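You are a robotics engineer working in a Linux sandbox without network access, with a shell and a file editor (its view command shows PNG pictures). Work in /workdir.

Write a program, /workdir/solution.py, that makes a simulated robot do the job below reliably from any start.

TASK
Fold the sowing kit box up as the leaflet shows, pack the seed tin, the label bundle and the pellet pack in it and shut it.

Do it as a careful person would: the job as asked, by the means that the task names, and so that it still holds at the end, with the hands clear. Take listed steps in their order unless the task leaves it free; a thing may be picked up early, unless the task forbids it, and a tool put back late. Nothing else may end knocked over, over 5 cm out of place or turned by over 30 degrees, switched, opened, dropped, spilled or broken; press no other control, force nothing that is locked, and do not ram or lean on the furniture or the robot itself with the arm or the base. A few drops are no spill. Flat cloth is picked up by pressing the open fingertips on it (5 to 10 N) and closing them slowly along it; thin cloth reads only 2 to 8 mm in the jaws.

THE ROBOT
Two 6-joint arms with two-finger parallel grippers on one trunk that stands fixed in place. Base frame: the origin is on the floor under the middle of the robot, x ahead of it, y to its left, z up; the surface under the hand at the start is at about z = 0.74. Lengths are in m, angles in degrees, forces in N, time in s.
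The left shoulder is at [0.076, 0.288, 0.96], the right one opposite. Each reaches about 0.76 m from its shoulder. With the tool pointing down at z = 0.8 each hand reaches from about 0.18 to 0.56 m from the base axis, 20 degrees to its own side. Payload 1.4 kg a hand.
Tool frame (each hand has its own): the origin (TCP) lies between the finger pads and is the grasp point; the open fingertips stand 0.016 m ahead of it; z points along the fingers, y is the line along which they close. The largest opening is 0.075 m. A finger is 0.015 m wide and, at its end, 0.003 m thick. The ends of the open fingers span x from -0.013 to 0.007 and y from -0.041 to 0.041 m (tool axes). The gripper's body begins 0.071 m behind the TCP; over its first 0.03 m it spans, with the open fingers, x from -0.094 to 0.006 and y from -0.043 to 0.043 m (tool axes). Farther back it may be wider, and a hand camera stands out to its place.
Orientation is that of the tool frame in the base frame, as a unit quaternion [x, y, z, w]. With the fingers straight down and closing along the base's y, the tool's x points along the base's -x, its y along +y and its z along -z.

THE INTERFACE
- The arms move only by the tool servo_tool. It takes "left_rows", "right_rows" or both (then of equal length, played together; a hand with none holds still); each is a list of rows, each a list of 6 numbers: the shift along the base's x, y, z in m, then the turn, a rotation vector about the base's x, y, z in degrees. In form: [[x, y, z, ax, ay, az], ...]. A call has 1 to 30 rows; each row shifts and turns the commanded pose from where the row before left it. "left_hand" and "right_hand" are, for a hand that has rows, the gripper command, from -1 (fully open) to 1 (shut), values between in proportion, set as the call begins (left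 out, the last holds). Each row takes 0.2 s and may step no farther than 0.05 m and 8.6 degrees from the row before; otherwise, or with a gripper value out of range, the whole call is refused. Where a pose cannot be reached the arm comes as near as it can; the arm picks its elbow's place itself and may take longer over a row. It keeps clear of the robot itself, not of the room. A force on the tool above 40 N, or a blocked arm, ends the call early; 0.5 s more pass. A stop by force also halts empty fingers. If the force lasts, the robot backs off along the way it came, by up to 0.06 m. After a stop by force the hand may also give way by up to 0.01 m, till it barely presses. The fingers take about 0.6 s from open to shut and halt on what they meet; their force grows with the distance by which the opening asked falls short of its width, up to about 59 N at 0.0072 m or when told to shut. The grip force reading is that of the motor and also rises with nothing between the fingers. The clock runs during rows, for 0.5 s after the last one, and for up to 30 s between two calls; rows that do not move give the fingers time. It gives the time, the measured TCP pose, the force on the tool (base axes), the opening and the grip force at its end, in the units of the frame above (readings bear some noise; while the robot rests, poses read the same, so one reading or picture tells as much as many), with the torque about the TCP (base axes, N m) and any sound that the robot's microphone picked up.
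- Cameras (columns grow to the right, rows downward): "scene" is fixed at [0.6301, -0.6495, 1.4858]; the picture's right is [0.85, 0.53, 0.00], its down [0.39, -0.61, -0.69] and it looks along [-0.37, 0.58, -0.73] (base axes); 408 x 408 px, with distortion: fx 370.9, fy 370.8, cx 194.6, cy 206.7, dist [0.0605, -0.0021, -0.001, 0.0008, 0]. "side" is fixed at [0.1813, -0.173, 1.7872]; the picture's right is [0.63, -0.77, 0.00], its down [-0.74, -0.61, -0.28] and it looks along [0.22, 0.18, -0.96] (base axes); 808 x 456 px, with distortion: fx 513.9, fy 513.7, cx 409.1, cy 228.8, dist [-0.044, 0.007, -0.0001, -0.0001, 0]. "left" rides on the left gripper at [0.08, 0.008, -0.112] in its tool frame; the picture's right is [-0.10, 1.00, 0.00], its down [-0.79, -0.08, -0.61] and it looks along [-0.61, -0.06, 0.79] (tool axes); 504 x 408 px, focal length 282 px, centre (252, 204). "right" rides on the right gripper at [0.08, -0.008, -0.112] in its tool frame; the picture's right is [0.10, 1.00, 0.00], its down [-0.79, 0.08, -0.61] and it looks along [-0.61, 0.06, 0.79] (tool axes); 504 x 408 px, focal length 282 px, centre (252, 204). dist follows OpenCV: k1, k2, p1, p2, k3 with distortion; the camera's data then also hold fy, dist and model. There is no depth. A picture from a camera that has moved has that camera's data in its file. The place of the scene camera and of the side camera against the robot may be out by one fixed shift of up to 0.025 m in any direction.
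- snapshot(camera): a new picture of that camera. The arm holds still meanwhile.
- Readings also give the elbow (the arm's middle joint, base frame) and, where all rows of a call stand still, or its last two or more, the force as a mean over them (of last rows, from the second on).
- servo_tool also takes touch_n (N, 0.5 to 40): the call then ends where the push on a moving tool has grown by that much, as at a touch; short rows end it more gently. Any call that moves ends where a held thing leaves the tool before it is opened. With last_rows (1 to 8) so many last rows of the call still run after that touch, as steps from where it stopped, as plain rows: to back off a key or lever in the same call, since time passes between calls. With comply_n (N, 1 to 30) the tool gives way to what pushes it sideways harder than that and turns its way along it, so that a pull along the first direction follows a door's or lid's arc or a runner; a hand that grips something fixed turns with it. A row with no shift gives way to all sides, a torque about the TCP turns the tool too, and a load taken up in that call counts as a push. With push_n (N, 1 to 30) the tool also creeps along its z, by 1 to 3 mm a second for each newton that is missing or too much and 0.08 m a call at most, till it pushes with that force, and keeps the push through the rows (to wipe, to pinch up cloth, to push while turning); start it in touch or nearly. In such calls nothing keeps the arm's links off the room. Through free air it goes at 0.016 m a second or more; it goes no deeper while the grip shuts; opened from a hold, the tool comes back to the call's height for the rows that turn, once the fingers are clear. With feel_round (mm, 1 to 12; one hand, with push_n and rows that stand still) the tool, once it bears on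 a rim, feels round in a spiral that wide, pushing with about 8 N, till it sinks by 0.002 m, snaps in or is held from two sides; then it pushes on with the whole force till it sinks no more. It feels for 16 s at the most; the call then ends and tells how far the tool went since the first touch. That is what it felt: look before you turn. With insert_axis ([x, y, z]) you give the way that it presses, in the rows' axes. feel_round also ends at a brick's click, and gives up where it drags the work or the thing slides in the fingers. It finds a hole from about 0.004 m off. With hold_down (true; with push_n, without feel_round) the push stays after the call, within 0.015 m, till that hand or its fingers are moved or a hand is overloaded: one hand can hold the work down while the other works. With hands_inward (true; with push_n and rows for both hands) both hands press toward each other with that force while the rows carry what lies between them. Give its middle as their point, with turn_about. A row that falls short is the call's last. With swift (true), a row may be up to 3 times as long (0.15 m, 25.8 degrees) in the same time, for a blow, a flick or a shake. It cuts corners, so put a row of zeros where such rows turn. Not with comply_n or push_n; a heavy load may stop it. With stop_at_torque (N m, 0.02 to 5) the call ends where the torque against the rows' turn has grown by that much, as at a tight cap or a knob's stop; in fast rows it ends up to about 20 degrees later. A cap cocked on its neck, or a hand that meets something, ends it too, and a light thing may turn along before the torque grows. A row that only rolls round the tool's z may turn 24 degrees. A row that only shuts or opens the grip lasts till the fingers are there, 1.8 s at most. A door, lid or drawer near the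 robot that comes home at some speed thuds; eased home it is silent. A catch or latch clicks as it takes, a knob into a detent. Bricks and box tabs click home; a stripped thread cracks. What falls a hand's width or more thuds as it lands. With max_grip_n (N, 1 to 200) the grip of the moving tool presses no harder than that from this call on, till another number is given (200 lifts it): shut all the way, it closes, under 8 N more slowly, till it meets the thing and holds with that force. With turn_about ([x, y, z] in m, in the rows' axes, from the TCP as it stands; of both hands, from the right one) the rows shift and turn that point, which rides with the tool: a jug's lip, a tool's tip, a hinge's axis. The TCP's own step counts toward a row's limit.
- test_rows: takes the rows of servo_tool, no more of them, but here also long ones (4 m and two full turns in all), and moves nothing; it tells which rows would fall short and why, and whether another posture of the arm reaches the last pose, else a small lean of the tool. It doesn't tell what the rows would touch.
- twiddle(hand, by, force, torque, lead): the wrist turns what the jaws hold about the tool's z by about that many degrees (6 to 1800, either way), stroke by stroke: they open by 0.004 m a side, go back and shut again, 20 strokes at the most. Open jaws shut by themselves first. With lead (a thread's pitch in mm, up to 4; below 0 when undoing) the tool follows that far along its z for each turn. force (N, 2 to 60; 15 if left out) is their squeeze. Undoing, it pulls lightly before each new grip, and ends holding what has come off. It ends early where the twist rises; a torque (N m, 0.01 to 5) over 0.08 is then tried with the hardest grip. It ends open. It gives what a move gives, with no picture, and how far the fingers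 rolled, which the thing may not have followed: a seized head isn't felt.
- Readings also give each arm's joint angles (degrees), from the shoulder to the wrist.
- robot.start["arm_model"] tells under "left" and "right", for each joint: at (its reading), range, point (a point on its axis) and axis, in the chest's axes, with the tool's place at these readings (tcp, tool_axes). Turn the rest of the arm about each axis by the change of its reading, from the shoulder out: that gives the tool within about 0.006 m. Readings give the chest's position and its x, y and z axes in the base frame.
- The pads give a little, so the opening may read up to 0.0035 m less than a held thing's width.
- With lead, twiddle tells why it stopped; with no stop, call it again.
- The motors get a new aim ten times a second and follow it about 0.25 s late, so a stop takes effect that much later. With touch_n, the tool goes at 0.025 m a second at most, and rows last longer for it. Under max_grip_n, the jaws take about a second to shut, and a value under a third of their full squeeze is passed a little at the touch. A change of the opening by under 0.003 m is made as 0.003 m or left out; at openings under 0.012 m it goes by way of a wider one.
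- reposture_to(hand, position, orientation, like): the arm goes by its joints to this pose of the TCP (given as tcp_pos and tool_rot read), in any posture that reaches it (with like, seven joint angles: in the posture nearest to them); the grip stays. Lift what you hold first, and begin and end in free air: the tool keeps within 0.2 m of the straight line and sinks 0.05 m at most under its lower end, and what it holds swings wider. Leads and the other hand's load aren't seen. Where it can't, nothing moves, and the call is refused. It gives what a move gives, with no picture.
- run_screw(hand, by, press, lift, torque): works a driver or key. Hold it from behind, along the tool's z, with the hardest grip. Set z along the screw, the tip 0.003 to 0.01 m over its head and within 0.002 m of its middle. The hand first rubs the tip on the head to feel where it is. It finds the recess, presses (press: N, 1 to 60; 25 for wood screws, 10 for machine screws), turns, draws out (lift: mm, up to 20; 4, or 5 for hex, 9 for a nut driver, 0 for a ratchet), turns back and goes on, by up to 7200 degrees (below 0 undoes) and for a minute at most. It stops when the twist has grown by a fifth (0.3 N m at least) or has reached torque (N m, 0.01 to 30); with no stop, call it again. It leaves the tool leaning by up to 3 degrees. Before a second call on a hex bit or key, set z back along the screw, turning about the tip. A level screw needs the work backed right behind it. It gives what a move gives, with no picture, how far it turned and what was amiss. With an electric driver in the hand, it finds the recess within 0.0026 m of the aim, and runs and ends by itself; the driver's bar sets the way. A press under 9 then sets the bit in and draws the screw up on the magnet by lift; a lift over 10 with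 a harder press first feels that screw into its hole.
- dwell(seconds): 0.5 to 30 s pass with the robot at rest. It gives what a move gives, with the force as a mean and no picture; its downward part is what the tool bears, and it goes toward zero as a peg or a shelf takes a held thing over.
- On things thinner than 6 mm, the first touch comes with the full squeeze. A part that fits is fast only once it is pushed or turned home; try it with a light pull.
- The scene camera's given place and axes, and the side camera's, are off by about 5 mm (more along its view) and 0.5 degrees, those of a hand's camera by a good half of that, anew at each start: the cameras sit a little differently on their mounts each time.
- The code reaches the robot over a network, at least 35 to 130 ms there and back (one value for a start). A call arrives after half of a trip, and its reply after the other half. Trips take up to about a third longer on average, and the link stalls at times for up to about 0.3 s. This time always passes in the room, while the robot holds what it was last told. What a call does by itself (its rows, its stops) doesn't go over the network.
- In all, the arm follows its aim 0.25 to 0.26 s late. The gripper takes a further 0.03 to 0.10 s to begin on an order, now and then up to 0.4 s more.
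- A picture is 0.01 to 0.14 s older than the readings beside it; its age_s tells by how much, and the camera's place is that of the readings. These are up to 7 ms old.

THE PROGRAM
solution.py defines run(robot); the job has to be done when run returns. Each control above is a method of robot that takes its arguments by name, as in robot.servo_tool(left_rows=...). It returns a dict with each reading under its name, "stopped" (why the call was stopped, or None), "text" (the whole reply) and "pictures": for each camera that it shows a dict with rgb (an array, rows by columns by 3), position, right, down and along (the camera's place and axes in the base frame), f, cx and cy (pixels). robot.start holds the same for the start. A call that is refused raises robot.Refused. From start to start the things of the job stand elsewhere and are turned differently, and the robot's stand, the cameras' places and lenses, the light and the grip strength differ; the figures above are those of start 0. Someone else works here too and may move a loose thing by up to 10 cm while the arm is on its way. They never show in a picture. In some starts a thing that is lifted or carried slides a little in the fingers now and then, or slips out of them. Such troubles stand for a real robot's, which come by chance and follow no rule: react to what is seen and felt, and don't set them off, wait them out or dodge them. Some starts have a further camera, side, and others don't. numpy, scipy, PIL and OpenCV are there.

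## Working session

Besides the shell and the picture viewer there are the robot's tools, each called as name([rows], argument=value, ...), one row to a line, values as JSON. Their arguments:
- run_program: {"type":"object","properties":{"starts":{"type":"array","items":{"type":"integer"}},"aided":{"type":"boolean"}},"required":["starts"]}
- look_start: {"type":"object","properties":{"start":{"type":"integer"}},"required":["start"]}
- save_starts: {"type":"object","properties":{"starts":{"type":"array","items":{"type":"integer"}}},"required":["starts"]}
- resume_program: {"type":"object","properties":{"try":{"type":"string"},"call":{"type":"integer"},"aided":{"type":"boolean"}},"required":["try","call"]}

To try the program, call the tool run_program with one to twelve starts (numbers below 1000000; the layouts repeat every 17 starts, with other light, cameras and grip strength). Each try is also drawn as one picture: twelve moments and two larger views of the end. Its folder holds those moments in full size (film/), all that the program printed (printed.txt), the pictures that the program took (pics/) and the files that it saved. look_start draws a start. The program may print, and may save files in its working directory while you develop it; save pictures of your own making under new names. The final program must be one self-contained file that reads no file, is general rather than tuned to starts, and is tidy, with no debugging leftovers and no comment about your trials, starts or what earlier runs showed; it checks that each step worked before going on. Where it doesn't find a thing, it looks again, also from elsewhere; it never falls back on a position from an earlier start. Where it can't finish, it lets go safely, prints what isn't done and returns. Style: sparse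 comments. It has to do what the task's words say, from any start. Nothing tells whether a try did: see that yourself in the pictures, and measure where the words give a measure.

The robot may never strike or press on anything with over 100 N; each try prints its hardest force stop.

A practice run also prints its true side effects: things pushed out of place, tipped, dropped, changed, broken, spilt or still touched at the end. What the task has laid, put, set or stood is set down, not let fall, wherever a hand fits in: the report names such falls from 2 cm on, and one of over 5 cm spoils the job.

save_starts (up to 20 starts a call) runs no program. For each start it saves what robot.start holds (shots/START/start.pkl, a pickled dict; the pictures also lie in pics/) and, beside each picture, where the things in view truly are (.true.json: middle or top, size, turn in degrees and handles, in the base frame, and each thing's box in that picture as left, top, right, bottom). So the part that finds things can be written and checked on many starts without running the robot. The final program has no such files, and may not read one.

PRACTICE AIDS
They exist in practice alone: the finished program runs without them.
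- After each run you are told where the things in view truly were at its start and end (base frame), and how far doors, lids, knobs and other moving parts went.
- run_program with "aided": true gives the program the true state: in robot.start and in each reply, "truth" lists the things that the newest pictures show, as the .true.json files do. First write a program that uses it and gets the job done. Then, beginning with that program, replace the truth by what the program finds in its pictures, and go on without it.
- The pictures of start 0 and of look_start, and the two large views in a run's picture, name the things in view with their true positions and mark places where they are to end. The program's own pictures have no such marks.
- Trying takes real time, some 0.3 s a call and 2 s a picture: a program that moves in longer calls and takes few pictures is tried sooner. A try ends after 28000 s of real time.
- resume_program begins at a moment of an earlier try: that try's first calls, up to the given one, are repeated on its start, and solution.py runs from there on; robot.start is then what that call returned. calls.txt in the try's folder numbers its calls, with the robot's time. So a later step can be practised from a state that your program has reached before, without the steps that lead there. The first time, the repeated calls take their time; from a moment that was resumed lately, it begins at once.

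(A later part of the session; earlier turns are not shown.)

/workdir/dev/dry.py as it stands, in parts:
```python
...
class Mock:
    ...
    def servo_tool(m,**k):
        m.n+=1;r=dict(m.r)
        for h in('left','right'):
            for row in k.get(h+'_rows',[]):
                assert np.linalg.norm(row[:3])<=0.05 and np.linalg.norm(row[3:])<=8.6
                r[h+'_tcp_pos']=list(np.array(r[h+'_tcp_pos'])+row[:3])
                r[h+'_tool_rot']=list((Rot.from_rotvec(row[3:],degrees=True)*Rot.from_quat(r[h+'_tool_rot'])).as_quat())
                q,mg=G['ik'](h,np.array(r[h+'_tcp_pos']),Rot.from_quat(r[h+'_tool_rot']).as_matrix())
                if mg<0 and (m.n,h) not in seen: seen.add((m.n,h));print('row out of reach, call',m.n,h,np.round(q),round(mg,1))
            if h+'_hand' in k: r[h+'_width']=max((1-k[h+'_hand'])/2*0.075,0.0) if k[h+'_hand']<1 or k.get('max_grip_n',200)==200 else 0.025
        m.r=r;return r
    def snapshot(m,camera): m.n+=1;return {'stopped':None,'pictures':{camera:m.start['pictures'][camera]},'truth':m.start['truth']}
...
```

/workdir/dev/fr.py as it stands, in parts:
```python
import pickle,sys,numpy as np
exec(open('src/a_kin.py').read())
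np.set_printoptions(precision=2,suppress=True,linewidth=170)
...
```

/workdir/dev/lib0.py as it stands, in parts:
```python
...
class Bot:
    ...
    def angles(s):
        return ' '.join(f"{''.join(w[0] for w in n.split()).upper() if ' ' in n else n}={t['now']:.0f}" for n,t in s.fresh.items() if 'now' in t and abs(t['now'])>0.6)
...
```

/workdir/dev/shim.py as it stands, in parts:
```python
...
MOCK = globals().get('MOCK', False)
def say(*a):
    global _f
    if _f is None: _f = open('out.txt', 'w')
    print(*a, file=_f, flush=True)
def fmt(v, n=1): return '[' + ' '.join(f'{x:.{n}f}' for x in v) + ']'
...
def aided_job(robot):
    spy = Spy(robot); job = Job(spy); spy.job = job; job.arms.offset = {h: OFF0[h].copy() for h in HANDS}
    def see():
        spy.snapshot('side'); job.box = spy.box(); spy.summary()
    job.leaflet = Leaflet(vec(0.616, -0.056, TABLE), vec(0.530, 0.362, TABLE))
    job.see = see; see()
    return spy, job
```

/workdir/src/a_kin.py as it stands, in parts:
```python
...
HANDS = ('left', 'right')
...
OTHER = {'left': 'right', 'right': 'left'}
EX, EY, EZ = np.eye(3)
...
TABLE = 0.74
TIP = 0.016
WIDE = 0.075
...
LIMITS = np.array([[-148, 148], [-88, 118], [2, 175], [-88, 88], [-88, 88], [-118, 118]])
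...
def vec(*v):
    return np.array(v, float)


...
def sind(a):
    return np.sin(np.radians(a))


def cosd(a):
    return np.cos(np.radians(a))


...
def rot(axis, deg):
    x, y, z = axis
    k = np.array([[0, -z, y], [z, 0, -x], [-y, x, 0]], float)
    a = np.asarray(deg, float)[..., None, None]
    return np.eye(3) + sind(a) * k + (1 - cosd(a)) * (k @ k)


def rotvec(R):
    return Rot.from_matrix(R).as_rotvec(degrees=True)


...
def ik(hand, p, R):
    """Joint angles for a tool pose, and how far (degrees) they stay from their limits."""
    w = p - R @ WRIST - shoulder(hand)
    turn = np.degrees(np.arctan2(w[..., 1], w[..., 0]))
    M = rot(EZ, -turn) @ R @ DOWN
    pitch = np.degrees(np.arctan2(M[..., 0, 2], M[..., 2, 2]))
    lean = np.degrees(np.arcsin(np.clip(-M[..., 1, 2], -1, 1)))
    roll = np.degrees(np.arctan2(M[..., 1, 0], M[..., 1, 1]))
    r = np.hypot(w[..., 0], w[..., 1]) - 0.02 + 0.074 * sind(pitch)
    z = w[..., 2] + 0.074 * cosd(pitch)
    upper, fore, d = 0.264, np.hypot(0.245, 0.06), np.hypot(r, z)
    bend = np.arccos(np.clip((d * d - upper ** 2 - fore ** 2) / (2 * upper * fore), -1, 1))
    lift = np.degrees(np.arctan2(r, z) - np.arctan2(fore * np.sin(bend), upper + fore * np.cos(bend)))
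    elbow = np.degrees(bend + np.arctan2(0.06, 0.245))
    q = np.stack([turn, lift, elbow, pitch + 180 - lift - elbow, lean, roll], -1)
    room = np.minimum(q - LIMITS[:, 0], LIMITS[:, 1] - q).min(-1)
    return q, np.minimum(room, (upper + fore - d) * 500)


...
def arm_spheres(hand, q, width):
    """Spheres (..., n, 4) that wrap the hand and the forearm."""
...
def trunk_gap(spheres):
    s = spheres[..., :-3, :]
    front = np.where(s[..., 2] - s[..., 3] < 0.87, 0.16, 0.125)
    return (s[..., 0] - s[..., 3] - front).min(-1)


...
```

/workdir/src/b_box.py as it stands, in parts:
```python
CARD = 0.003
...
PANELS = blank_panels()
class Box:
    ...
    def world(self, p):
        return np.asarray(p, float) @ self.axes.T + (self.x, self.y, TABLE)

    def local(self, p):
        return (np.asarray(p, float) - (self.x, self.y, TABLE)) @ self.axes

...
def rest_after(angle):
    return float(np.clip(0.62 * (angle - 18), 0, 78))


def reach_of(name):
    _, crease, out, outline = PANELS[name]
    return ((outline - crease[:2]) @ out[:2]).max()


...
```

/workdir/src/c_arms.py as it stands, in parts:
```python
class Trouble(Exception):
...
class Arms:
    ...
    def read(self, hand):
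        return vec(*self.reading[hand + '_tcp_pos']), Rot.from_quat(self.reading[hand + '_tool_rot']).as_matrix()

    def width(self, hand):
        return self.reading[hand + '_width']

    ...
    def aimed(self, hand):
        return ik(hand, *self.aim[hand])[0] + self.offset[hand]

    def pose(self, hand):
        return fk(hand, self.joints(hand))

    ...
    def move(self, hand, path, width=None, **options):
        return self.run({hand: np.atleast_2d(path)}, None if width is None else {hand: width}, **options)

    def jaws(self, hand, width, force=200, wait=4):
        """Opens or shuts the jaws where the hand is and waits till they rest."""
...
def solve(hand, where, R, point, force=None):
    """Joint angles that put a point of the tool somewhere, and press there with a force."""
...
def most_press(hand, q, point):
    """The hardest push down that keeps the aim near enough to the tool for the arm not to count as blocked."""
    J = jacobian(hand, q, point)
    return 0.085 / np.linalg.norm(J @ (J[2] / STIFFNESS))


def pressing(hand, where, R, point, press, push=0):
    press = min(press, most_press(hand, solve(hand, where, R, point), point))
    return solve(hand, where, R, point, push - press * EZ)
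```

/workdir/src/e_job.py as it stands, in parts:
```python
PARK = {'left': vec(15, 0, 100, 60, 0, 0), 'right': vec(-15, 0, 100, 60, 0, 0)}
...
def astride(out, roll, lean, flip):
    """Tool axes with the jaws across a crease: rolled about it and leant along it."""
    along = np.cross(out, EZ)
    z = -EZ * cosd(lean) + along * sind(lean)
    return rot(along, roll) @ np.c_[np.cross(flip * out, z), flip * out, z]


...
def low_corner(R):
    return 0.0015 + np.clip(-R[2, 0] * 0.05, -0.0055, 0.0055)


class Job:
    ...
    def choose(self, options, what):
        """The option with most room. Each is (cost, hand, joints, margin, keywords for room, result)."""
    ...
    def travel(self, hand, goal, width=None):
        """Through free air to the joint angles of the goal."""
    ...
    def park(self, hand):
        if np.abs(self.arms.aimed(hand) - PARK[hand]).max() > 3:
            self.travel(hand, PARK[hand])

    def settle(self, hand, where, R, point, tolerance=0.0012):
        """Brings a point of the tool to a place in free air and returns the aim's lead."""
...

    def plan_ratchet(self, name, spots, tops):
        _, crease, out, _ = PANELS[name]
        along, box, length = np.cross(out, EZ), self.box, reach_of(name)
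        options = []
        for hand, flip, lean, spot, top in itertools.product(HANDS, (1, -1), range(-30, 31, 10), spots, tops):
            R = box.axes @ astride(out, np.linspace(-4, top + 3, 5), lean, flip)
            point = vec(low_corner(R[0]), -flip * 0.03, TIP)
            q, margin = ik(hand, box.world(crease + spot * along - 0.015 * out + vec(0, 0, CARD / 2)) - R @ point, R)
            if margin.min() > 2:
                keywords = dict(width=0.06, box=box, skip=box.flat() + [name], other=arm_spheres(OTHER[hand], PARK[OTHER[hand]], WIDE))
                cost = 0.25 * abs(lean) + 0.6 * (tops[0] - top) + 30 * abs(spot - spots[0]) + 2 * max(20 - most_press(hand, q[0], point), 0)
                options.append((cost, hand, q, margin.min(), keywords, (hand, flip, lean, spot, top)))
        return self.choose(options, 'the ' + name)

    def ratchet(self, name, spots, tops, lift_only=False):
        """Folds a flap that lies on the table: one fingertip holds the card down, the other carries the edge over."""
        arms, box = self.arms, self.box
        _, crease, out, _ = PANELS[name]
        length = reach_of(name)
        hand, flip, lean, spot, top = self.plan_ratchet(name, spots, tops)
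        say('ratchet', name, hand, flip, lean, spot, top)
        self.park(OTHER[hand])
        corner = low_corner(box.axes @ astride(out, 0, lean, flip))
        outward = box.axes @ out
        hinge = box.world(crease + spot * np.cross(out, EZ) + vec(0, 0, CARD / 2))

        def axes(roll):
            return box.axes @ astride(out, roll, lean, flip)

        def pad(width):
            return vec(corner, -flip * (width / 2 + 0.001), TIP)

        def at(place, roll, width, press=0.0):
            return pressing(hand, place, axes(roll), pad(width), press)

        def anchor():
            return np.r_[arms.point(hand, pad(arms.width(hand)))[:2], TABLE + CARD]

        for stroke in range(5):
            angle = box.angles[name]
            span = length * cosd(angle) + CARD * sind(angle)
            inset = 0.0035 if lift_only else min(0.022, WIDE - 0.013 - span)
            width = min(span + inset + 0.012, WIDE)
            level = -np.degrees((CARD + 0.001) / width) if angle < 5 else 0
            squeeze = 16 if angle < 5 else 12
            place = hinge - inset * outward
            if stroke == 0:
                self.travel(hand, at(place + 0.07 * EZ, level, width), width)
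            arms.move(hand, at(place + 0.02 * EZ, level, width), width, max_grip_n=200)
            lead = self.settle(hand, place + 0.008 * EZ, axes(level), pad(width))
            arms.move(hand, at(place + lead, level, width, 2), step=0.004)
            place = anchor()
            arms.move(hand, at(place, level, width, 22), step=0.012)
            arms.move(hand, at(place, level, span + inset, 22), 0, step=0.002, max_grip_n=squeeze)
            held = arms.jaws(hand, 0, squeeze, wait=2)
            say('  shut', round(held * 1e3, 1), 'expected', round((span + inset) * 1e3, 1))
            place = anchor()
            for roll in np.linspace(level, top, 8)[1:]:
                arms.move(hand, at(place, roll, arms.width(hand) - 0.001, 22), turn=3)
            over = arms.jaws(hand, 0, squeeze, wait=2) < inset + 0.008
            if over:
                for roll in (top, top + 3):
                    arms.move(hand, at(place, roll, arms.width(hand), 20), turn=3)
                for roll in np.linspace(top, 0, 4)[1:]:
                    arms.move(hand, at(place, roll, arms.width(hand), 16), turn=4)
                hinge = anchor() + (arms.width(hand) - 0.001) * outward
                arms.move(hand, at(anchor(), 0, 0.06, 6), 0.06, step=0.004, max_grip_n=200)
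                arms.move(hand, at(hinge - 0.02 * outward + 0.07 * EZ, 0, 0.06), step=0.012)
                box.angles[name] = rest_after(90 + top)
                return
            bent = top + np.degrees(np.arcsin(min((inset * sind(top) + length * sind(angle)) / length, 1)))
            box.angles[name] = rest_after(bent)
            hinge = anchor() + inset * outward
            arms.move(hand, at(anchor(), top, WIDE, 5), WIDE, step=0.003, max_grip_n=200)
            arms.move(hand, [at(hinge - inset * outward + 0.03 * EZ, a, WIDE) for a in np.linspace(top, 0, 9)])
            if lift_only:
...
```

```bash
cd /workdir; cat > of <<'E'
#!/bin/bash
/workdir/o | grep -v '^#[0-9]*\( [LR]\[[^]]*\] w[0-9]* f\[[^]]*\]\)* *$'
E
chmod +x of; ./of
```

```text
== box 406 93 16.3 
ratchet inner wall left -1 -20 0 55
#8 L[2 -155 3] w47 f[-2 2 -21]  box 407 90 16.2
  shut 47.0 expected 49.8
#11 L[2 -154 6] w47 f[-1 2 -18] WT=1 IW=6
#12 L[3 -152 11] w46 f[-2 0 -16] WT=5 IW=10
#13 L[3 -151 14] w44 f[-0 -1 -13] WT=8 IW=16
#14 L[3 -150 18] w41 f[1 0 -13] WT=7 IW=25
#15 L[4 -148 21] w41 f[-1 1 -11] IW=34
#16 L[4 -145 23] w41 f[-1 0 -9] WT=8 IW=42
#17 L[4 -142 25] w40 f[-1 -0 -11] IW=50
#20 L[3 -152 39] w75 f[1 -0 -6] WT=-1 IW=23
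#21 L[6 -172 37] w75 f[2 -5 -0]  box 406 92 16.0
== box 406 92 16.0 WT=-1 IW=23
ratchet left side left -1 -20 0.03 42
#27 L[-113 32 2] w75 f[-3 0 -22]  box 406 92 16.1
#28 L[-103 30 3] w57 f[1 -1 -19]  box 401 91 16.2
  shut 57.0 expected 62.0
#31 L[-102 31 5] w57 f[0 1 -20] LS=6
#32 L[-100 31 8] w56 f[2 -0 -19] LS=14
#33 L[-98 31 11] w55 f[2 1 -19] LS=22
#34 L[-102 31 13] w45 f[0 2 -16] LS=27 box 402 91 16.1
#35 L[-101 31 14] w43 f[4 1 -20] LS=33
#36 L[-98 31 16] w43 f[4 1 -21] LS=40
#37 L[-96 31 18] w43 f[3 -1 -20] LS=46
#40 L[-110 31 31] w75 f[2 -0 -4] LS=20
#48 L[-110 37 3] w54 f[-0 0 -20]  box 400 91 16.0
#49 L[-108 39 3] w44 f[-2 0 -19]  box 399 90 15.9
  shut 44.0 expected 62.0
#51 L[-105 37 6] w44 f[1 1 -19] LS=26
#52 L[-104 37 8] w44 f[1 -0 -20] LS=32
#53 L[-101 36 10] w43 f[1 2 -20] LS=38
#54 L[-100 36 12] w43 f[2 0 -20] LS=44
#55 L[-98 36 13] w43 f[2 0 -21] LS=51
#56 L[-97 36 15] w42 f[1 1 -21] LS=57
#57 L[-95 36 17] w42 f[3 -0 -21] LS=63
#60 L[-108 35 31] w75 f[-0 -1 -4] LS=32
#61 L[-115 37 35] w75 f[-0 1 -0]  box 399 90 15.8
#69 L[-107 42 4] w57 f[0 -0 -20]  box 397 90 15.2
#70 L[-103 42 4] w44 f[-0 -0 -18]  box 396 89 15.1
  shut 44.0 expected 62.0
#72 L[-101 43 6] w42 f[0 2 -17] LS=40
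#73 L[-100 42 8] w39 f[1 0 -19] LS=46
#74 L[-98 41 10] w38 f[0 0 -20] LS=54
#75 L[-97 42 12] w38 f[2 0 -20] LS=59
#76 L[-95 42 13] w38 f[2 -1 -20] LS=65
#77 L[-94 41 14] w37 f[1 1 -19] LS=72
#78 L[-92 42 15] w37 f[3 -1 -20] LS=78
#81 L[-107 41 31] w74 f[0 1 -4] LS=42 box 396 89 15.2
#82 L[-113 41 36] w75 f[-1 1 1]  box 396 90 15.2
#89 L[-104 49 4] w42 f[-1 1 -20]  box 394 89 15.1
#90 L[-99 50 3] w29 f[-4 -0 -15] LS=54 box 393 88 15.1
#91 L[-94 48 3] w16 f[-3 -1 -18] LS=69 box 392 89 15.1
#92 L[-87 49 4] w3 f[-3 -0 -17] LS=84 box 391 89 16.1
  shut 3.3 expected 53.4
#94 L[-82 49 4] w3 f[1 1 -19] LS=92
#95 L[-81 49 3] w3 f[3 1 -19] LS=97
#96 L[-80 49 3] w3 f[3 -0 -20] LS=103
#97 L[-80 49 3] w3 f[3 0 -20] LS=108
#98 L[-80 49 3] w4 f[5 -1 -20] LS=113
#99 L[-79 49 2] w4 f[4 0 -22] LS=118
#100 L[-80 48 3] w6 f[7 0 -23] LS=121 box 392 90 15.1
#103 L[-80 48 3] w6 f[5 -0 -21] LS=122
#104 L[-80 48 4] w7 f[5 0 -24] LS=123
#105 L[-79 47 4] w3 f[-0 1 -15] LS=114 RBE=1 box 393 92 16.2
#106 L[-81 46 5] w3 f[-2 2 -13] LS=103
#107 L[-83 46 5] w3 f[-2 -0 -14] LS=89
#108 L[-110 47 6] w60 f[-0 2 -4] LS=70 box 394 92 16.8
#109 L[-88 44 74] w60 f[1 -0 0]  box 388 94 15.8
== box 388 94 15.8 WT=-1 IW=23 LS=70 RBE=1
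ratchet right side left 1 0 -0.03 47
#118 L[100 30 -0] w59 f[0 1 -21]  box 394 95 15.8
  shut 59.2 expected 62.0
#121 L[98 29 3] w59 f[0 -1 -21] RS=7
#122 L[97 28 7] w58 f[-1 0 -21] RS=16
#123 L[96 28 10] w56 f[-2 1 -20] RS=25
#124 L[99 31 10] w37 f[0 -0 -16] RS=11 box 389 93 15.3
#125 L[88 29 7] w15 f[0 1 -14]  box 391 93 15.8
#126 L[78 28 3] w0 f[-3 1 -12]  box 393 94 15.7
#128 L[77 27 3] w0 f[-4 -1 -12] WT=0
#130 L[78 27 3] w0 f[-3 -0 -14]  box 392 94 15.7
#134 L[83 29 2] w0 f[-1 1 -15] RS=9
#135 L[96 31 4] w60 f[3 -0 -5] BW=1 LS=69 RS=3 box 401 94 16.1 tilt3
#136 L[85 33 72] w60 f[-0 -1 0] BW=0 RS=8 box 401 94 16.2
== box 401 94 16.2 IW=23 LS=69 RS=8 RBE=1
#138 L[50 286 246] w60 f[-2 0 -2]  box 401 94 16.3
== box 401 94 16.3 IW=23 LS=69 RS=8 RBE=1
```

```bash
cd /workdir; python - <<'E'
s=open('src/e_job.py').read()
s=s.replace("squeeze = 16 if angle < 5 else 12","squeeze = 10 if angle < 5 else 8")
s=s.replace("np.linspace(level, top, 8)[1:]","np.linspace(level, top, 6)[1:]")
s=s.replace("over = arms.jaws(hand, 0, squeeze, wait=2) < inset + 0.008","over = stroke > 0 and arms.jaws(hand, 0, 12, wait=2) < inset + 0.012")
s=s.replace("arms.move(hand, at(hinge - 0.02 * outward + 0.07 * EZ, 0, 0.06), step=0.012)","arms.move(hand, at(anchor() + 0.07 * EZ, 0, 0.06), step=0.012)")
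s=s.replace("arms.move(hand, at(anchor(), 0, 0.06, 6), 0.06, step=0.004, max_grip_n=200)","arms.move(hand, at(anchor() + (arms.width(hand) - 0.018) * outward, 0, 0.06, 3), 0.06, step=0.004, max_grip_n=200)")
open('src/e_job.py','w').write(s)
E
cat > dev/t5.py <<'E'
def run(robot):
    spy,job=aided_job(robot)
    see=(lambda:None) if MOCK else job.see
    for name in ('left side','right side'):
        job.ratchet(name,(0,-0.03,0.03),(47,42));see()
    job.park('left');see()
E
./mk dev/t5.py
```

```text
row out of reach, call 37 left [-46. -12. 175.   1. -12. -23.] -0.4
row out of reach, call 38 left [-47. -21. 175.  10. -11. -21.] -0.0
dry ok, calls 75
```

resume_program(try="023_start0", call=22, aided=true)

```text
start 0: the program ran to its end; ended at 245 s after 131 calls; force stops 0; side effects: none; picture: runs/024_start0/film.png
truly, at the start (base frame, m): sowing kit box middle [0.406, 0.093, 0.741], turned 16.0 degrees; seed tin middle [0.613, -0.158, 0.75], turned 118.0 degrees; sowing kit box inside top [0.406, 0.094, 0.743], turned 16.0 degrees; label bundle middle [0.431, -0.2, 0.749], turned -17.0 degrees; pellet pack middle [0.342, -0.332, 0.75], turned -178.0 degrees; sowing kit box left side middle [0.305, 0.063, 0.741], turned to -0.0 degrees (shut 90.0, open 0.0); sowing kit box left back ear middle [0.277, 0.159, 0.741], turned to 0.0 degrees (shut 90.0, open 0.0); sowing kit box left front ear middle [0.334, -0.036, 0.741], turned to -0.0 degrees (shut 90.0, open 0.0); sowing kit box back wall middle [0.378, 0.189, 0.741], turned to -0.0 degrees (shut 90.0, open 0.0); sowing kit box front wall middle [0.435, -0.004, 0.741], turned to -0.0 degrees (shut 90.0, open 0.0); sowing kit box wall top middle [0.442, -0.03, 0.741],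 turned to -0.0 degrees (shut 90.0, open 0.0); sowing kit box inner wall middle [0.45, -0.056, 0.741], turned to 0.0 degrees (shut 90.0, open 0.0); sowing kit box right side middle [0.508, 0.122, 0.741], turned to -0.0 degrees (shut 90.0, open 0.0); sowing kit box left lid wing middle [0.258, 0.257, 0.741], turned to 0.0 degrees (shut 90.0, open 0.0); sowing kit box lid middle [0.351, 0.281, 0.741], turned to 0.0 degrees (shut 90.0, open 0.0); sowing kit box right back ear middle [0.479, 0.218, 0.741], turned to 0.0 degrees (shut 90.0, open 0.0)
truly, at the end (base frame, m): sowing kit box middle [0.36, 0.069, 0.741], turned 16.0 degrees; seed tin middle [0.613, -0.158, 0.75], turned 118.0 degrees; sowing kit box inside top [0.359, 0.071, 0.743], turned 16.0 degrees; label bundle middle [0.431, -0.2, 0.749], turned -17.0 degrees; pellet pack middle [0.342, -0.332, 0.75], turned -178.0 degrees; sowing kit box lid flap middle [0.279, 0.345, 0.741], turned to 0.0 degrees (shut 90.0, open 0.0); sowing kit box right lid wing middle [0.395, 0.287, 0.742], turned to 0.2 degrees (shut 90.0, open 0.0); sowing kit box lid middle [0.304, 0.258, 0.742], turned to -0.0 degrees (shut 90.0, open 0.0); sowing kit box right back ear middle [0.433, 0.195, 0.742], turned to 0.6 degrees (shut 90.0, open 0.0); sowing kit box left lid wing middle [0.212, 0.234, 0.742], turned to 0.1 degrees (shut 90.0, open 0.0); sowing kit box back wall middle [0.331, 0.166, 0.742], turned to 0.0 degrees (shut 90.0, open 0.0); sowing kit box left back ear middle [0.245, 0.14, 0.764], turned to 0.2 degrees (shut 90.0, open 0.0); sowing kit box right side middle [0.461, 0.099, 0.742], turned to 0.1 degrees (shut 90.0, open 0.0); sowing kit box inner wall middle [0.403, -0.078, 0.751], turned to 22.7 degrees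 (shut 90.0, open 0.0); sowing kit box left front ear middle [0.302, -0.054, 0.764], turned to -0.3 degrees (shut 90.0, open 0.0); leaflet middle [0.672, 0.172, 0.873], turned -79.0 degrees
truly, parts that move: sowing kit box left side turns from 90 (shut) to 0 (open) degrees: -0 at the start, -0 to 121.9 on the way, 68.3 at the end; sowing kit box left back ear turns from 90 (shut) to 0 (open) degrees: 0 at the start, 0 to 0.3 on the way, 0.2 at the end; sowing kit box left front ear turns from 90 (shut) to 0 (open) degrees: -0 at the start, -0.3 to -0 on the way, -0.3 at the end; sowing kit box back wall turns from 90 (shut) to 0 (open) degrees: -0 at the start, -0 to 0.3 on the way, 0 at the end; sowing kit box front wall turns from 90 (shut) to 0 (open) degrees: -0 at the start, -0.3 to 0.6 on the way, 0.1 at the end; sowing kit box wall top turns from 90 (shut) to 0 (open) degrees: -0 at the start, -0.7 to 8 on the way, -0.4 at the end; sowing kit box inner wall turns from 90 (shut) to 0 (open) degrees: 0 at the start, 0 to 50.2 on the way, 22.7 at the end; sowing kit box right side turns from 90 (shut) to 0 (open) degrees: -0 at the start, -0 to 0.6 on the way, 0.1 at the end
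```

```bash
cd /workdir; ./of
```

```text
== box 406 92 16.0 WT=-1 IW=23
ratchet left side left -1 -20 0.03 42
#7 L[-113 32 2] w75 f[-3 -0 -21]  box 406 92 16.1
#8 L[-105 31 2] w61 f[1 -2 -24]  box 401 91 16.1
#9 L[-104 31 2] w57 f[1 -1 -24]  box 400 90 16.1
#10 L[-105 31 2] w54 f[1 -0 -23] LS=1
  shut 49.2 expected 62.0
#15 L[-105 32 6] w49 f[1 0 -22] LS=8
#16 L[-103 31 9] w48 f[2 -1 -21] LS=17
#17 L[-100 31 13] w48 f[-0 -0 -22] LS=27
#18 L[-98 31 15] w47 f[-0 -0 -23] LS=37
#19 L[-96 31 17] w46 f[1 0 -22] LS=45
#20 L[-108 30 31] w74 f[-1 0 -6] LS=19
#25 L[-121 37 4] w75 f[0 -1 -21]  left hand out of reach, approached as far as the arm can: row 6 (row 6: the arm would meet the robot's body; short by 0.006 m and 1.0 degrees)
#26 L[-107 37 3] w47 f[-1 0 -18]  box 396 88 15.9
#27 L[-108 39 2] w47 f[-1 -1 -22]  box 396 88 16.0
  shut 46.6 expected 62.0
#30 L[-105 38 6] w44 f[-1 1 -22] LS=28
#31 L[-102 37 9] w44 f[1 0 -23] LS=36
#32 L[-100 36 12] w42 f[-0 -1 -25] LS=46
#33 L[-98 37 14] w42 f[0 -1 -23] LS=54
#34 L[-96 36 16] w42 f[0 -1 -24] LS=62
#37 L[-110 35 31] w75 f[-1 -1 -8] LS=31
#38 L[-125 38 32] w75 f[-1 1 -0]  box 396 88 15.9
#45 L[-118 40 4] w75 f[-1 -1 -18]  left hand out of reach, approached as far as the arm can: row 6 (row 6: the arm would meet the robot's body; short by 0.008 m and 1.0 degrees)
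#46 L[-104 40 4] w42 f[-2 1 -14] LS=32 box 390 86 15.8
  shut 42.5 expected 62.0
#50 L[-103 41 6] w40 f[1 -0 -17] LS=40
#51 L[-100 40 9] w38 f[-0 -1 -21] LS=50 box 390 86 15.9
#52 L[-98 40 11] w38 f[1 -2 -21] LS=59
#53 L[-96 40 13] w38 f[0 -1 -23] LS=68
#54 L[-94 40 14] w37 f[-0 -0 -23] LS=77
#57 L[-110 38 31] w74 f[-1 -0 -6] LS=41
#64 L[-115 40 6] w66 f[1 -3 -5]  box 390 86 15.8
#65 L[-117 42 5] w66 f[-2 1 -13] LS=40 left hand out of reach, approached as far as the arm can: row 6 (row 6: the arm would meet the robot's body; short by 0.011 m and 2.0 degrees)
#66 L[-97 42 5] w23 f[-3 0 -12] LS=59 box 378 84 16.9
#67 L[-94 42 4] w17 f[-4 -0 -11] LS=66 box 376 85 17.7
#68 L[-92 42 5] w14 f[-4 2 -12] LS=70 box 375 85 17.9
#69 L[-92 42 5] w14 f[-4 2 -14]  box 375 85 18.0
  shut 14.4 expected 53.4
#70 L[-84 41 5] w2 f[-2 -0 -15] LS=93 box 374 83 17.1
#71 L[-82 42 4] w3 f[1 -1 -18] LS=100
#72 L[-80 43 4] w3 f[3 -2 -20] LS=108
#73 L[-80 43 3] w4 f[2 -1 -23] LS=115
#74 L[-80 43 4] w7 f[1 -1 -25] LS=120
#76 L[-80 43 4] w6 f[2 -1 -23]  box 374 83 17.2
#78 L[-80 43 4] w7 f[4 -1 -21] LS=122
#79 L[-81 41 5] w3 f[-1 -0 -14] LS=112 box 374 84 17.7
#80 L[-82 41 6] w3 f[-3 -0 -11] LS=101
#81 L[-84 40 6] w3 f[-2 0 -9] LS=87
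#82 L[-109 40 7] w60 f[-1 0 -1] LS=69 box 375 84 17.3
== box 375 84 17.3 WT=-1 IW=23 LS=69
ratchet right side left 1 0 0 47
#93 L[97 -5 0] w61 f[-0 -2 -19]  box 378 85 17.2
  shut 61.4 expected 62.0
#96 L[97 -5 5] w51 f[1 -3 -19] FW=1 WT=0 box 376 84 17.0
#97 L[85 -5 7] w30 f[-1 -3 -18]  box 377 84 17.1
#98 L[69 -4 3] w0 f[-3 -1 -13] FW=0 box 380 83 17.3
#99 L[68 -5 4] w0 f[-6 -1 -12]  box 378 82 17.7
#100 L[66 -5 4] w0 f[-6 -2 -13]  box 377 82 17.3
#101 L[95 -6 34] w74 f[-1 -1 -4] LS=68 RS=1 RBE=1 box 370 77 17.9
#103 L[106 -14 42] w75 f[-0 -1 0]  box 370 77 17.8
#111 L[94 -7 2] w51 f[-0 -1 -17] RS=0 box 371 77 18.0
#112 L[92 -7 2] w44 f[0 -0 -20]  box 372 77 18.1
#113 L[91 -7 2] w41 f[0 -1 -19] RFE=1
  shut 41.4 expected 62.0
#115 L[74 -6 3] w8 f[2 -2 -19]  box 374 77 18.1
#127 L[95 -7 5] w60 f[1 -1 -1]  box 360 69 16.2
== box 360 69 16.2 IW=23 LS=68 RFE=1 RBE=1
== box 360 69 16.2 IW=23 LS=68 RFE=1 RBE=1
```

```bash
cd /workdir; python - <<'E'
s=open('src/e_job.py').read()
a=s.index('    def plan_ratchet(')
s=s[:a]+'''    def plan_ratchet(self, name, spots, tops):
        _, crease, out, _ = PANELS[name]
        along, box, width = np.cross(out, EZ), self.box, reach_of(name) + 0.018
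        options = []
        for hand, flip, lean, spot, top in itertools.product(HANDS, (1, -1), range(-30, 31, 10), spots, tops):
            R = box.axes @ astride(out, np.linspace(-4, top + 3, 5), lean, flip)
            point = vec(low_corner(R[0]), -flip * width / 2, TIP)
            place = box.world(crease + spot * along - 0.008 * out + vec(0, 0, CARD / 2))
            q, margin = ik(hand, place - R @ point, R)
            if margin.min() > 2:
                pressed = vec(*[pressing(hand, place, r, point, 22) for r in R[::2]])
                margin = min(margin.min(), joint_room(pressed).min() + 3, 500 * trunk_gap(arm_spheres(hand, pressed, width)).min())
                keywords = dict(width=width, box=box, skip=box.flat() + [name], other=arm_spheres(OTHER[hand], PARK[OTHER[hand]], WIDE))
                cost = 0.25 * abs(lean) + 0.6 * (tops[0] - top) + 30 * abs(spot - spots[0]) + 2 * max(20 - most_press(hand, q[0], point), 0)
                options.append((cost, hand, q, margin, keywords, (hand, flip, lean, spot, top)))
        return self.choose(options, 'the ' + name)

    def ratchet(self, name, spots, tops, lift_only=False):
        """Folds a flap that lies on the table: one fingertip holds the card down, the other carries the edge over."""
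        arms, box = self.arms, self.box
        _, crease, out, _ = PANELS[name]
        length = reach_of(name)
        hand, flip, lean, spot, top = self.plan_ratchet(name, spots, tops)
        say('ratchet', name, hand, flip, lean, spot, top)
        self.park(OTHER[hand])
        upright = box.axes @ astride(out, 0, lean, flip)
        corner = low_corner(upright)
        outward = box.axes @ out
        axis = np.cross(outward, EZ)
        hinge = box.world(crease + spot * np.cross(out, EZ) + vec(0, 0, CARD / 2))

        def pad(width, share=1.0):
            return vec(corner, -flip * (width / 2 + 0.001) * (2 * share - 1), TIP)

        def at(place, R, width, press=0.0, share=1.0):
            return pressing(hand, place + R @ (pad(width, share) - pad(width)), R, pad(width, share), press)

        def felt():
            return arms.point(hand, pad(arms.width(hand))), arms.pose(hand)[1]

        inset = 0.0035 if lift_only else 0.009
        self.travel(hand, at(hinge - inset * outward + 0.07 * EZ, upright, length + 0.02), length + 0.02)
        for _ in range(7):
            angle = box.angles[name]
            span = length * cosd(angle) + CARD * sind(angle) + inset
            width = min(span + 0.01, WIDE)
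            flat = angle < 8
            level = -np.degrees(CARD / width) if flat else 4
            R = rot(axis, level) @ upright
            place = hinge - inset * outward
            arms.move(hand, at(place + 0.016 * EZ, R, width), width, max_grip_n=200)
            lead = self.settle(hand, place + 0.008 * EZ, R, pad(width))
            arms.move(hand, at(place + lead, R, width, 2), step=0.004)
            place = np.r_[felt()[0][:2], place[2]]
            arms.move(hand, at(place, R, width, 20, 0.5 if flat else 1), step=0.012)
            place, R = felt()
            say('  level', fmt(rotvec(R @ upright.T) @ np.c_[axis, outward, EZ]), fmt(box.local(place) * 1e3))
            share, least = (0.72, length - 0.007) if flat else (1, 0)
            arms.move(hand, at(place, R, width, 22, share), step=0.012)
            arms.move(hand, at(place, R, span - 0.002, 22, share), least, step=0.002, max_grip_n=12)
            while True:
                held = arms.width(hand)
                arms.move(hand, at(place, R, held - 0.001, 22, share))
                if held - arms.width(hand) < 0.0012 or (flat and held < span - 0.003):
                    break
            say('  shut', round(held * 1e3, 1), 'expected', round(span * 1e3, 1), arms.reading[hand + '_grip_force'])
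            place, held = felt()[0], arms.width(hand)
            rolls = np.linspace(0, top - level, 15)[1:]
            if held < 0.022:
                arms.move(hand, [at(place, rot(axis, a) @ R, 0.003, 16) for a in rolls], 0, max_grip_n=25)
                arms.move(hand, [at(place, rot(axis, a) @ R, 0.003, 12) for a in rolls[::-2]])
                arms.move(hand, at(felt()[0] - 0.008 * outward, R, 0.055, 3), 0.055, step=0.004, max_grip_n=200)
                arms.move(hand, at(felt()[0] + 0.07 * EZ, R, 0.055), step=0.012)
                box.angles[name] = rest_after(125)
                return
            ends = np.linspace(held, max(held - 0.005, least), 14)
            arms.move(hand, [at(place, rot(axis, a) @ R, w, 22) for a, w in zip(rolls, ends)], max_grip_n=15 if flat else 12)
            grip = arms.reading[hand + '_grip_force']
            say('  top', round(arms.width(hand) * 1e3, 1), grip)
            if grip > 5:
                box.angles[name] = rest_after(top + angle)
            hinge = np.r_[(felt()[0] + 0.003 * outward * (not lift_only))[:2], hinge[2]]
            arms.move(hand, at(felt()[0], rot(axis, top) @ upright, WIDE, 5), WIDE, step=0.003, max_grip_n=200)
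            arms.move(hand, [at(hinge - inset * outward + 0.02 * EZ, rot(axis, a) @ upright, WIDE) for a in np.linspace(top, 0, 9)])
            if lift_only and grip > 5:
                return
        raise Trouble(f'the {name} did not fold')
'''
open('src/e_job.py','w').write(s)
s=open('src/a_kin.py').read()
s=s.replace('''    room = np.minimum(q - LIMITS[:, 0], LIMITS[:, 1] - q).min(-1)
    return q, np.minimum(room, (upper + fore - d) * 500)
''','''    return q, np.minimum(joint_room(q), (upper + fore - d) * 500)


def joint_room(q):
    return np.minimum(q - LIMITS[:, 0], LIMITS[:, 1] - q).min(-1)
''')
open('src/a_kin.py','w').write(s)
s=open('dev/dry.py').read()
s=s.replace("if k[h+'_hand']<1 or k.get('max_grip_n',200)==200 else 0.025","if k[h+'_hand']<1 or k.get('max_grip_n',200)==200 else 0.015")
s=s.replace("        m.r=r;return r","            r[h+'_grip_force']=10\n        m.r=r;return r")
open('dev/dry.py','w').write(s)
E
./mk dev/t5.py
```

```text
dry ok, calls 47
```

resume_program(try="023_start0", call=22, aided=true)

```text
start 0: the program crashed; ended at 201 s after 93 calls; force stops 1, the hardest at 40 N; side effects: none; picture: runs/025_start0/film.png
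truly, at the start (base frame, m): sowing kit box middle [0.406, 0.093, 0.741], turned 16.0 degrees; seed tin middle [0.613, -0.158, 0.75], turned 118.0 degrees; sowing kit box inside top [0.406, 0.094, 0.743], turned 16.0 degrees; label bundle middle [0.431, -0.2, 0.749], turned -17.0 degrees; pellet pack middle [0.342, -0.332, 0.75], turned -178.0 degrees; sowing kit box left side middle [0.305, 0.063, 0.741], turned to -0.0 degrees (shut 90.0, open 0.0); sowing kit box left back ear middle [0.277, 0.159, 0.741], turned to 0.0 degrees (shut 90.0, open 0.0); sowing kit box left front ear middle [0.334, -0.036, 0.741], turned to -0.0 degrees (shut 90.0, open 0.0); sowing kit box back wall middle [0.378, 0.189, 0.741], turned to -0.0 degrees (shut 90.0, open 0.0); sowing kit box front wall middle [0.435, -0.004, 0.741], turned to -0.0 degrees (shut 90.0, open 0.0); sowing kit box wall top middle [0.442, -0.03, 0.741], turned to -0.0 degrees (shut 90.0, open 0.0); sowing kit box inner wall middle [0.45, -0.056, 0.741], turned to 0.0 degrees (shut 90.0, open 0.0); sowing kit box right side middle [0.508, 0.122, 0.741], turned to -0.0 degrees (shut 90.0, open 0.0); sowing kit box left lid wing middle [0.258, 0.257, 0.741], turned to 0.0 degrees (shut 90.0, open 0.0); sowing kit box lid middle [0.351, 0.281, 0.741], turned to 0.0 degrees (shut 90.0, open 0.0); sowing kit box right back ear middle [0.479, 0.218, 0.741], turned to 0.0 degrees (shut 90.0, open 0.0)
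truly, at the end (base frame, m): sowing kit box middle [0.406, 0.089, 0.741], turned 16.0 degrees; seed tin middle [0.613, -0.158, 0.75], turned 118.0 degrees; sowing kit box inside top [0.405, 0.091, 0.743], turned 16.0 degrees; label bundle middle [0.431, -0.2, 0.749], turned -17.0 degrees; pellet pack middle [0.342, -0.332, 0.75], turned -178.0 degrees; sowing kit box left side middle [0.31, 0.062, 0.757], turned to 40.1 degrees (shut 90.0, open 0.0); sowing kit box left back ear middle [0.282, 0.158, 0.757], turned to 0.2 degrees (shut 90.0, open 0.0); sowing kit box back wall middle [0.378, 0.186, 0.742], turned to 0.3 degrees (shut 90.0, open 0.0); sowing kit box left front ear middle [0.338, -0.036, 0.757], turned to -0.0 degrees (shut 90.0, open 0.0); sowing kit box left lid wing middle [0.26, 0.255, 0.742], turned to 0.0 degrees (shut 90.0, open 0.0); sowing kit box front wall middle [0.434, -0.007, 0.742], turned to 0.7 degrees (shut 90.0, open 0.0); sowing kit box lid middle [0.352, 0.278, 0.742], turned to -0.3 degrees (shut 90.0, open 0.0); sowing kit box wall top middle [0.441, -0.034, 0.742], turned to -0.5 degrees (shut 90.0, open 0.0); sowing kit box inner wall middle [0.448, -0.058, 0.751], turned to 22.8 degrees (shut 90.0, open 0.0); sowing kit box right side middle [0.507, 0.118, 0.742], turned to 0.0 degrees (shut 90.0, open 0.0); sowing kit box right back ear middle [0.48, 0.215, 0.742], turned to 0.1 degrees (shut 90.0, open 0.0)
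truly, parts that move: sowing kit box left side turns from 90 (shut) to 0 (open) degrees: -0 at the start, -0 to 81.1 on the way, 40.1 at the end; sowing kit box left back ear turns from 90 (shut) to 0 (open) degrees: 0 at the start, 0 to 0.3 on the way, 0.2 at the end; sowing kit box left front ear turns from 90 (shut) to 0 (open) degrees: -0 at the start, -0 to -0 on the way, -0 at the end; sowing kit box back wall turns from 90 (shut) to 0 (open) degrees: -0 at the start, -0 to 0.4 on the way, 0.3 at the end; sowing kit box front wall turns from 90 (shut) to 0 (open) degrees: -0 at the start, -0.2 to 0.7 on the way, 0.7 at the end; sowing kit box wall top turns from 90 (shut) to 0 (open) degrees: -0 at the start, -0.6 to -0 on the way, -0.5 at the end; sowing kit box inner wall turns from 90 (shut) to 0 (open) degrees: 0 at the start, 0 to 23.1 on the way, 22.8 at the end; sowing kit box right side turns from 90 (shut) to 0 (open) degrees: -0 at the start, -0 to -0 on the way, 0 at the end
Traceback (most recent call last):
  File "solution.py", line 849, in run
    job.ratchet(name,(0,-0.03,0.03),(47,42));see()
    ~~~~~~~~~~~^^^^^^^^^^^^^^^^^^^^^^^^^^^^^
  File "solution.py", line 583, in ratchet
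    raise Trouble(f'the {name} did not fold')
<run_path>.Trouble: the left side did not fold
```

```bash
cd /workdir; ./of
```

```text
== box 406 92 16.0 WT=-1 IW=23
ratchet left side left -1 -10 0.03 42
  level [-2.1 -0.3 -0.3] [-75.8 31.7 2.8]
#9 L[-104 27 2] w56 f[1 -1 -25]  box 402 91 16.1
#10 L[-103 28 2] w55 f[-0 -0 -22]  box 401 90 16.0
  shut 54.8 expected 57.8 8.0
#12 L[-97 29 17] w44 f[2 -1 -22] LS=45 box 402 91 16.1
  top 43.7 13.0
#13 L[-111 28 30] w74 f[2 -0 -6] LS=17 box 402 91 16.2
#14 L[-115 29 20] w75 f[0 -1 1]  box 403 91 16.2
  level [4.2 -0.3 -0.0] [-82.2 35.5 2.2]
#21 L[-105 31 8] w48 f[-0 0 -1] LS=18 box 405 91 16.1 stopped in row 5 (left hand): the force on the tool passed its limit at 40 N (the readings are from after the stop); the commanded pose is n
#22 L[-109 32 5] w51 f[1 -1 -27]  box 406 91 16.1
  shut 48.5 expected 56.9 0.0
  top 50.0 0.1
  level [5.3 0.4 -0.3] [-77.5 37.1 2.3]
#34 L[-103 33 5] w52 f[1 -0 -25] FW=1 box 404 91 16.1
  shut 52.5 expected 56.9 7.9
#36 L[-96 35 17] w44 f[1 -2 -23] FW=0 LS=55 box 407 91 16.0
  top 44.0 8.8
#37 L[-110 33 31] w75 f[-1 -1 -8] LS=24
  level [5.1 0.4 0.0] [-76.2 39.4 2.1]
#48 L[-103 35 5] w50 f[1 -1 -24]  box 406 91 16.0
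#49 L[-103 35 5] w50 f[1 1 -25] LS=25
  shut 49.6 expected 54.8 12.5
#50 L[-96 36 17] w42 f[1 -2 -23] FW=1 WT=0 LS=63 box 407 91 16.0
  top 42.5 9.4
#51 L[-109 35 30] w74 f[-1 -0 -8] LS=30
#52 L[-115 37 18] w75 f[-1 1 2]  box 407 91 16.1
  level [5.1 -0.1 0.0] [-75.8 40.2 2.0]
#62 L[-102 37 5] w49 f[0 -1 -25]  box 407 90 16.0
#63 L[-101 37 5] w49 f[-0 -0 -26] LS=31
  shut 48.8 expected 52.8 11.1
#64 L[-94 38 16] w40 f[1 -2 -24] LS=71
  top 40.3 9.3
#65 L[-109 37 31] w75 f[-2 0 -9] LS=34
  level [5.0 -0.0 0.1] [-76.8 41.1 1.7]
#75 L[-100 38 4] w47 f[1 -1 -26]  box 406 90 15.9
#76 L[-100 38 5] w47 f[0 -1 -25] LS=35
  shut 47.4 expected 51.4 8.3
#77 L[-94 39 15] w38 f[1 -2 -23] LS=76 box 407 90 15.9
  top 38.5 9.3
#78 L[-110 37 31] w75 f[-0 -2 -9] LS=37
  level [4.3 -0.2 0.3] [-76.9 41.6 2.3]
#89 L[-100 39 4] w46 f[0 -1 -24]  box 406 89 16.0
#90 L[-100 39 4] w46 f[1 -1 -25] LS=38
  shut 46.2 expected 50.4 9.3
#91 L[-93 40 15] w36 f[1 -2 -24] LS=81
  top 35.9 11.4
#92 L[-108 38 31] w74 f[-3 0 -8] LS=40
```

```bash
cd /workdir; python - <<'E'
s=open('src/e_job.py').read()
a=s.index('    def plan_ratchet(')
s=s[:a]+'''    def plan_ratchet(self, name, spots, spans):
        _, crease, out, _ = PANELS[name]
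        along, box, width = np.cross(out, EZ), self.box, reach_of(name) + 0.018
        parked = {h: arm_spheres(OTHER[h], PARK[OTHER[h]], WIDE) for h in HANDS}
        options = []
        for hand, flip, lean, spot, (low, top, cost) in itertools.product(HANDS, (1, -1), range(-30, 31, 10), spots, spans):
            R = box.axes @ astride(out, np.r_[low, np.linspace(-4, top + 2, 5)], lean, flip)
            point = vec(low_corner(R[1]), -flip * width / 2, TIP)
            place = box.world(crease + spot * along - 0.006 * out + vec(0, 0, CARD / 2))
            q, margin = ik(hand, place - R @ point + np.outer([0.026 * sind(-low), 0, 0, 0, 0, 0], 2.4 * EZ), R)
            if margin.min() > 2:
                pressed = vec(*[pressing(hand, place, r, point, 20) for r in R[1::2]])
                margin = min(margin.min(), joint_room(pressed).min() + 3, 500 * trunk_gap(arm_spheres(hand, pressed, width)).min())
                keywords = dict(width=width, box=box, skip=box.flat() + [name], other=parked[hand])
                cost += 0.25 * abs(lean) + 30 * abs(spot - spots[0]) + 2 * max(18 - most_press(hand, q[1], point), 0)
                options.append((cost, hand, q, margin, keywords, (hand, flip, lean, spot, low, top)))
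        return self.choose(options, 'the ' + name)

    def ratchet(self, name, spots, lift_only=False):
        """Folds a flap that lies on the table: one fingertip holds the card down, the other carries the edge over."""
        arms, box = self.arms, self.box
        _, crease, out, _ = PANELS[name]
        length = reach_of(name)
        spans = ((0, 55, 0), (0, 48, 3)) if lift_only else ((-15, 52, 0), (-8, 52, 1), (-15, 47, 2), (0, 56, 3), (-20, 42, 5))
        hand, flip, lean, spot, low, top = self.plan_ratchet(name, spots, spans)
        say('ratchet', name, hand, flip, lean, spot, low, top)
        self.park(OTHER[hand])
        upright = box.axes @ astride(out, 0, lean, flip)
        outward = box.axes @ out
        axis = np.cross(outward, EZ)
        nose = vec(low_corner(upright), 0, TIP)

        def pad(width, share=1.0):
            return nose - flip * (width / 2 + 0.001) * (2 * share - 1) * EY

        def at(place, R, width, press=0.0, share=1.0):
            return pressing(hand, place + R @ (pad(width, share) - pad(width)), R, pad(width, share), press)

        def anchor():
            return arms.point(hand, pad(arms.width(hand)))

        inset = 0.0035 if lift_only else 0.008
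        place = box.world(crease + spot * np.cross(out, EZ) - inset * out + vec(0, 0, CARD / 2))
        width = length + inset + 0.009
        R = rot(axis, -np.degrees(CARD / width)) @ upright
        self.travel(hand, at(place + 0.07 * EZ, R, width), width)
        lead = self.settle(hand, place + 0.008 * EZ, R, pad(width))
        arms.move(hand, at(place + lead, R, width, 2), step=0.004)
        arms.move(hand, at(np.r_[anchor()[:2], place[2]], R, width, 19, 0.5), step=0.012)
        place, R = anchor(), arms.pose(hand)[1]
        say('  level', fmt(rotvec(R @ upright.T) @ np.c_[axis, outward, EZ]), fmt(box.local(place) * 1e3))
        rolls = np.linspace(0, top + 3, 16)
        for _ in range(6):
            angle = box.angles[name]
            span = length * cosd(angle) + 0.003
            share, least = (0.7, length - 0.007) if angle < 8 else (0.9, span - 0.012)
            arms.move(hand, at(place, R, width, 19, share), step=0.012)
            arms.move(hand, [at(place, R, span + 0.002, 19, share)] * 2, least, step=0.0015, max_grip_n=12)
            place, held = anchor(), arms.width(hand)
            say('  shut', round(held * 1e3, 1), 'expected', round(span * 1e3, 1), arms.reading[hand + '_grip_force'])
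            widths = np.linspace(held, min(held, span - 0.007), len(rolls))
            arms.move(hand, [at(place, rot(axis, a) @ R, w, 19) for a, w in zip(rolls, widths)][1:], max_grip_n=14)
            say('  top', round(arms.width(hand) * 1e3, 1), arms.reading[hand + '_grip_force'])
            if arms.reading[hand + '_grip_force'] > 4:
                box.angles[name] = rest_after(top + 2 + angle)
            place, width = anchor(), length + 0.014
            arms.move(hand, at(place, rot(axis, rolls[-1]) @ R, width, 14), width, step=0.003, max_grip_n=200)
            if box.angles[name] > (8 if lift_only else 49 + low):
                break
            arms.move(hand, [at(place, rot(axis, a) @ R, width, 14) for a in rolls[-4::-3]])
        else:
            raise Trouble(f'the {name} did not fold')
        if lift_only:
            arms.move(hand, [at(place + 0.05 * sind(top - a + 10) * EZ, rot(axis, a) @ R, width) for a in rolls[::-3]], step=0.02)
            return
        hinge = np.r_[place[:2], TABLE + CARD / 2]

        def on_wall(radius, angle, roll, press=0.0):
            return solve(hand, hinge + radius * rot(axis, angle) @ outward, rot(axis, roll) @ upright, nose, -press * EZ)

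        arms.move(hand, [at(place, rot(axis, a) @ R, width, 8) for a in rolls[-4::-3]])
        arms.move(hand, at(place + 0.012 * EZ, R, width), step=0.015)
        angle = box.angles[name]
        arms.move(hand, on_wall(0.019, angle, low), 0.056, step=0.01)
        arms.move(hand, [on_wall(0.019, angle, low)] * 2 + [on_wall(0.019, 90 + low, low)], 0, step=0.004, max_grip_n=15)
        if arms.jaws(hand, 0, 32, wait=2) > 0.008:
            raise Trouble(f'the {name} did not come upright')
        hinge[:2] = (arms.point(hand, nose) - 0.019 * rot(axis, 90 + low) @ outward)[:2]
        rolls = np.linspace(low, min(top, 48), 14)
        arms.move(hand, [on_wall(0.019, 90 + a, a, 7) for a in rolls])
        arms.move(hand, [on_wall(0.019, 90 + a, a, 3) for a in np.linspace(rolls[-1], max(low, -10), 8)])
        arms.move(hand, [arms.aimed(hand)] * 3, 0.05, max_grip_n=200)
        arms.move(hand, solve(hand, hinge + 0.08 * EZ + 0.006 * outward, upright, nose), step=0.015)
        box.angles[name] = rest_after(90 + rolls[-1])
'''
open('src/e_job.py','w').write(s)
s=open('dev/dry.py').read()
s=s.replace("else 0.015","else 0.003")
open('dev/dry.py','w').write(s)
E
./mk dev/t5.py;  grep -v '^#' /tmp/dry/out.txt
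```

```text
dry ok, calls 21
== box 406 93 16.3 
ratchet left side left -1 -20 -0.03 0 48
  level [2.7 -10.6 -0.0] [-110.7 31.7 -34.0]
  shut 41.8 expected 51.8 10
  top 41.8 10
ratchet right side left 1 0 -0.03 0 55
  level [-8.5 0.3 0.0] [52.0 37.1 -53.7]
  shut 41.8 expected 51.8 10
  top 41.8 10
```

```bash
cd /workdir; sed -i 's/,(47,42))/)/' dev/t5.py; ./mk dev/t5.py;  grep -v '^#' /tmp/dry/out.txt | grep ratch
```

```text
row out of reach, call 20 left [-20. 118.  33.  59. -35. -64.] -0.0
row out of reach, call 21 left [-21. 124.  21.  62. -33. -56.] -5.8
dry ok, calls 60
ratchet left side left -1 -20 -0.03 -15 47
ratchet right side left 1 0 -0.03 0 56
```

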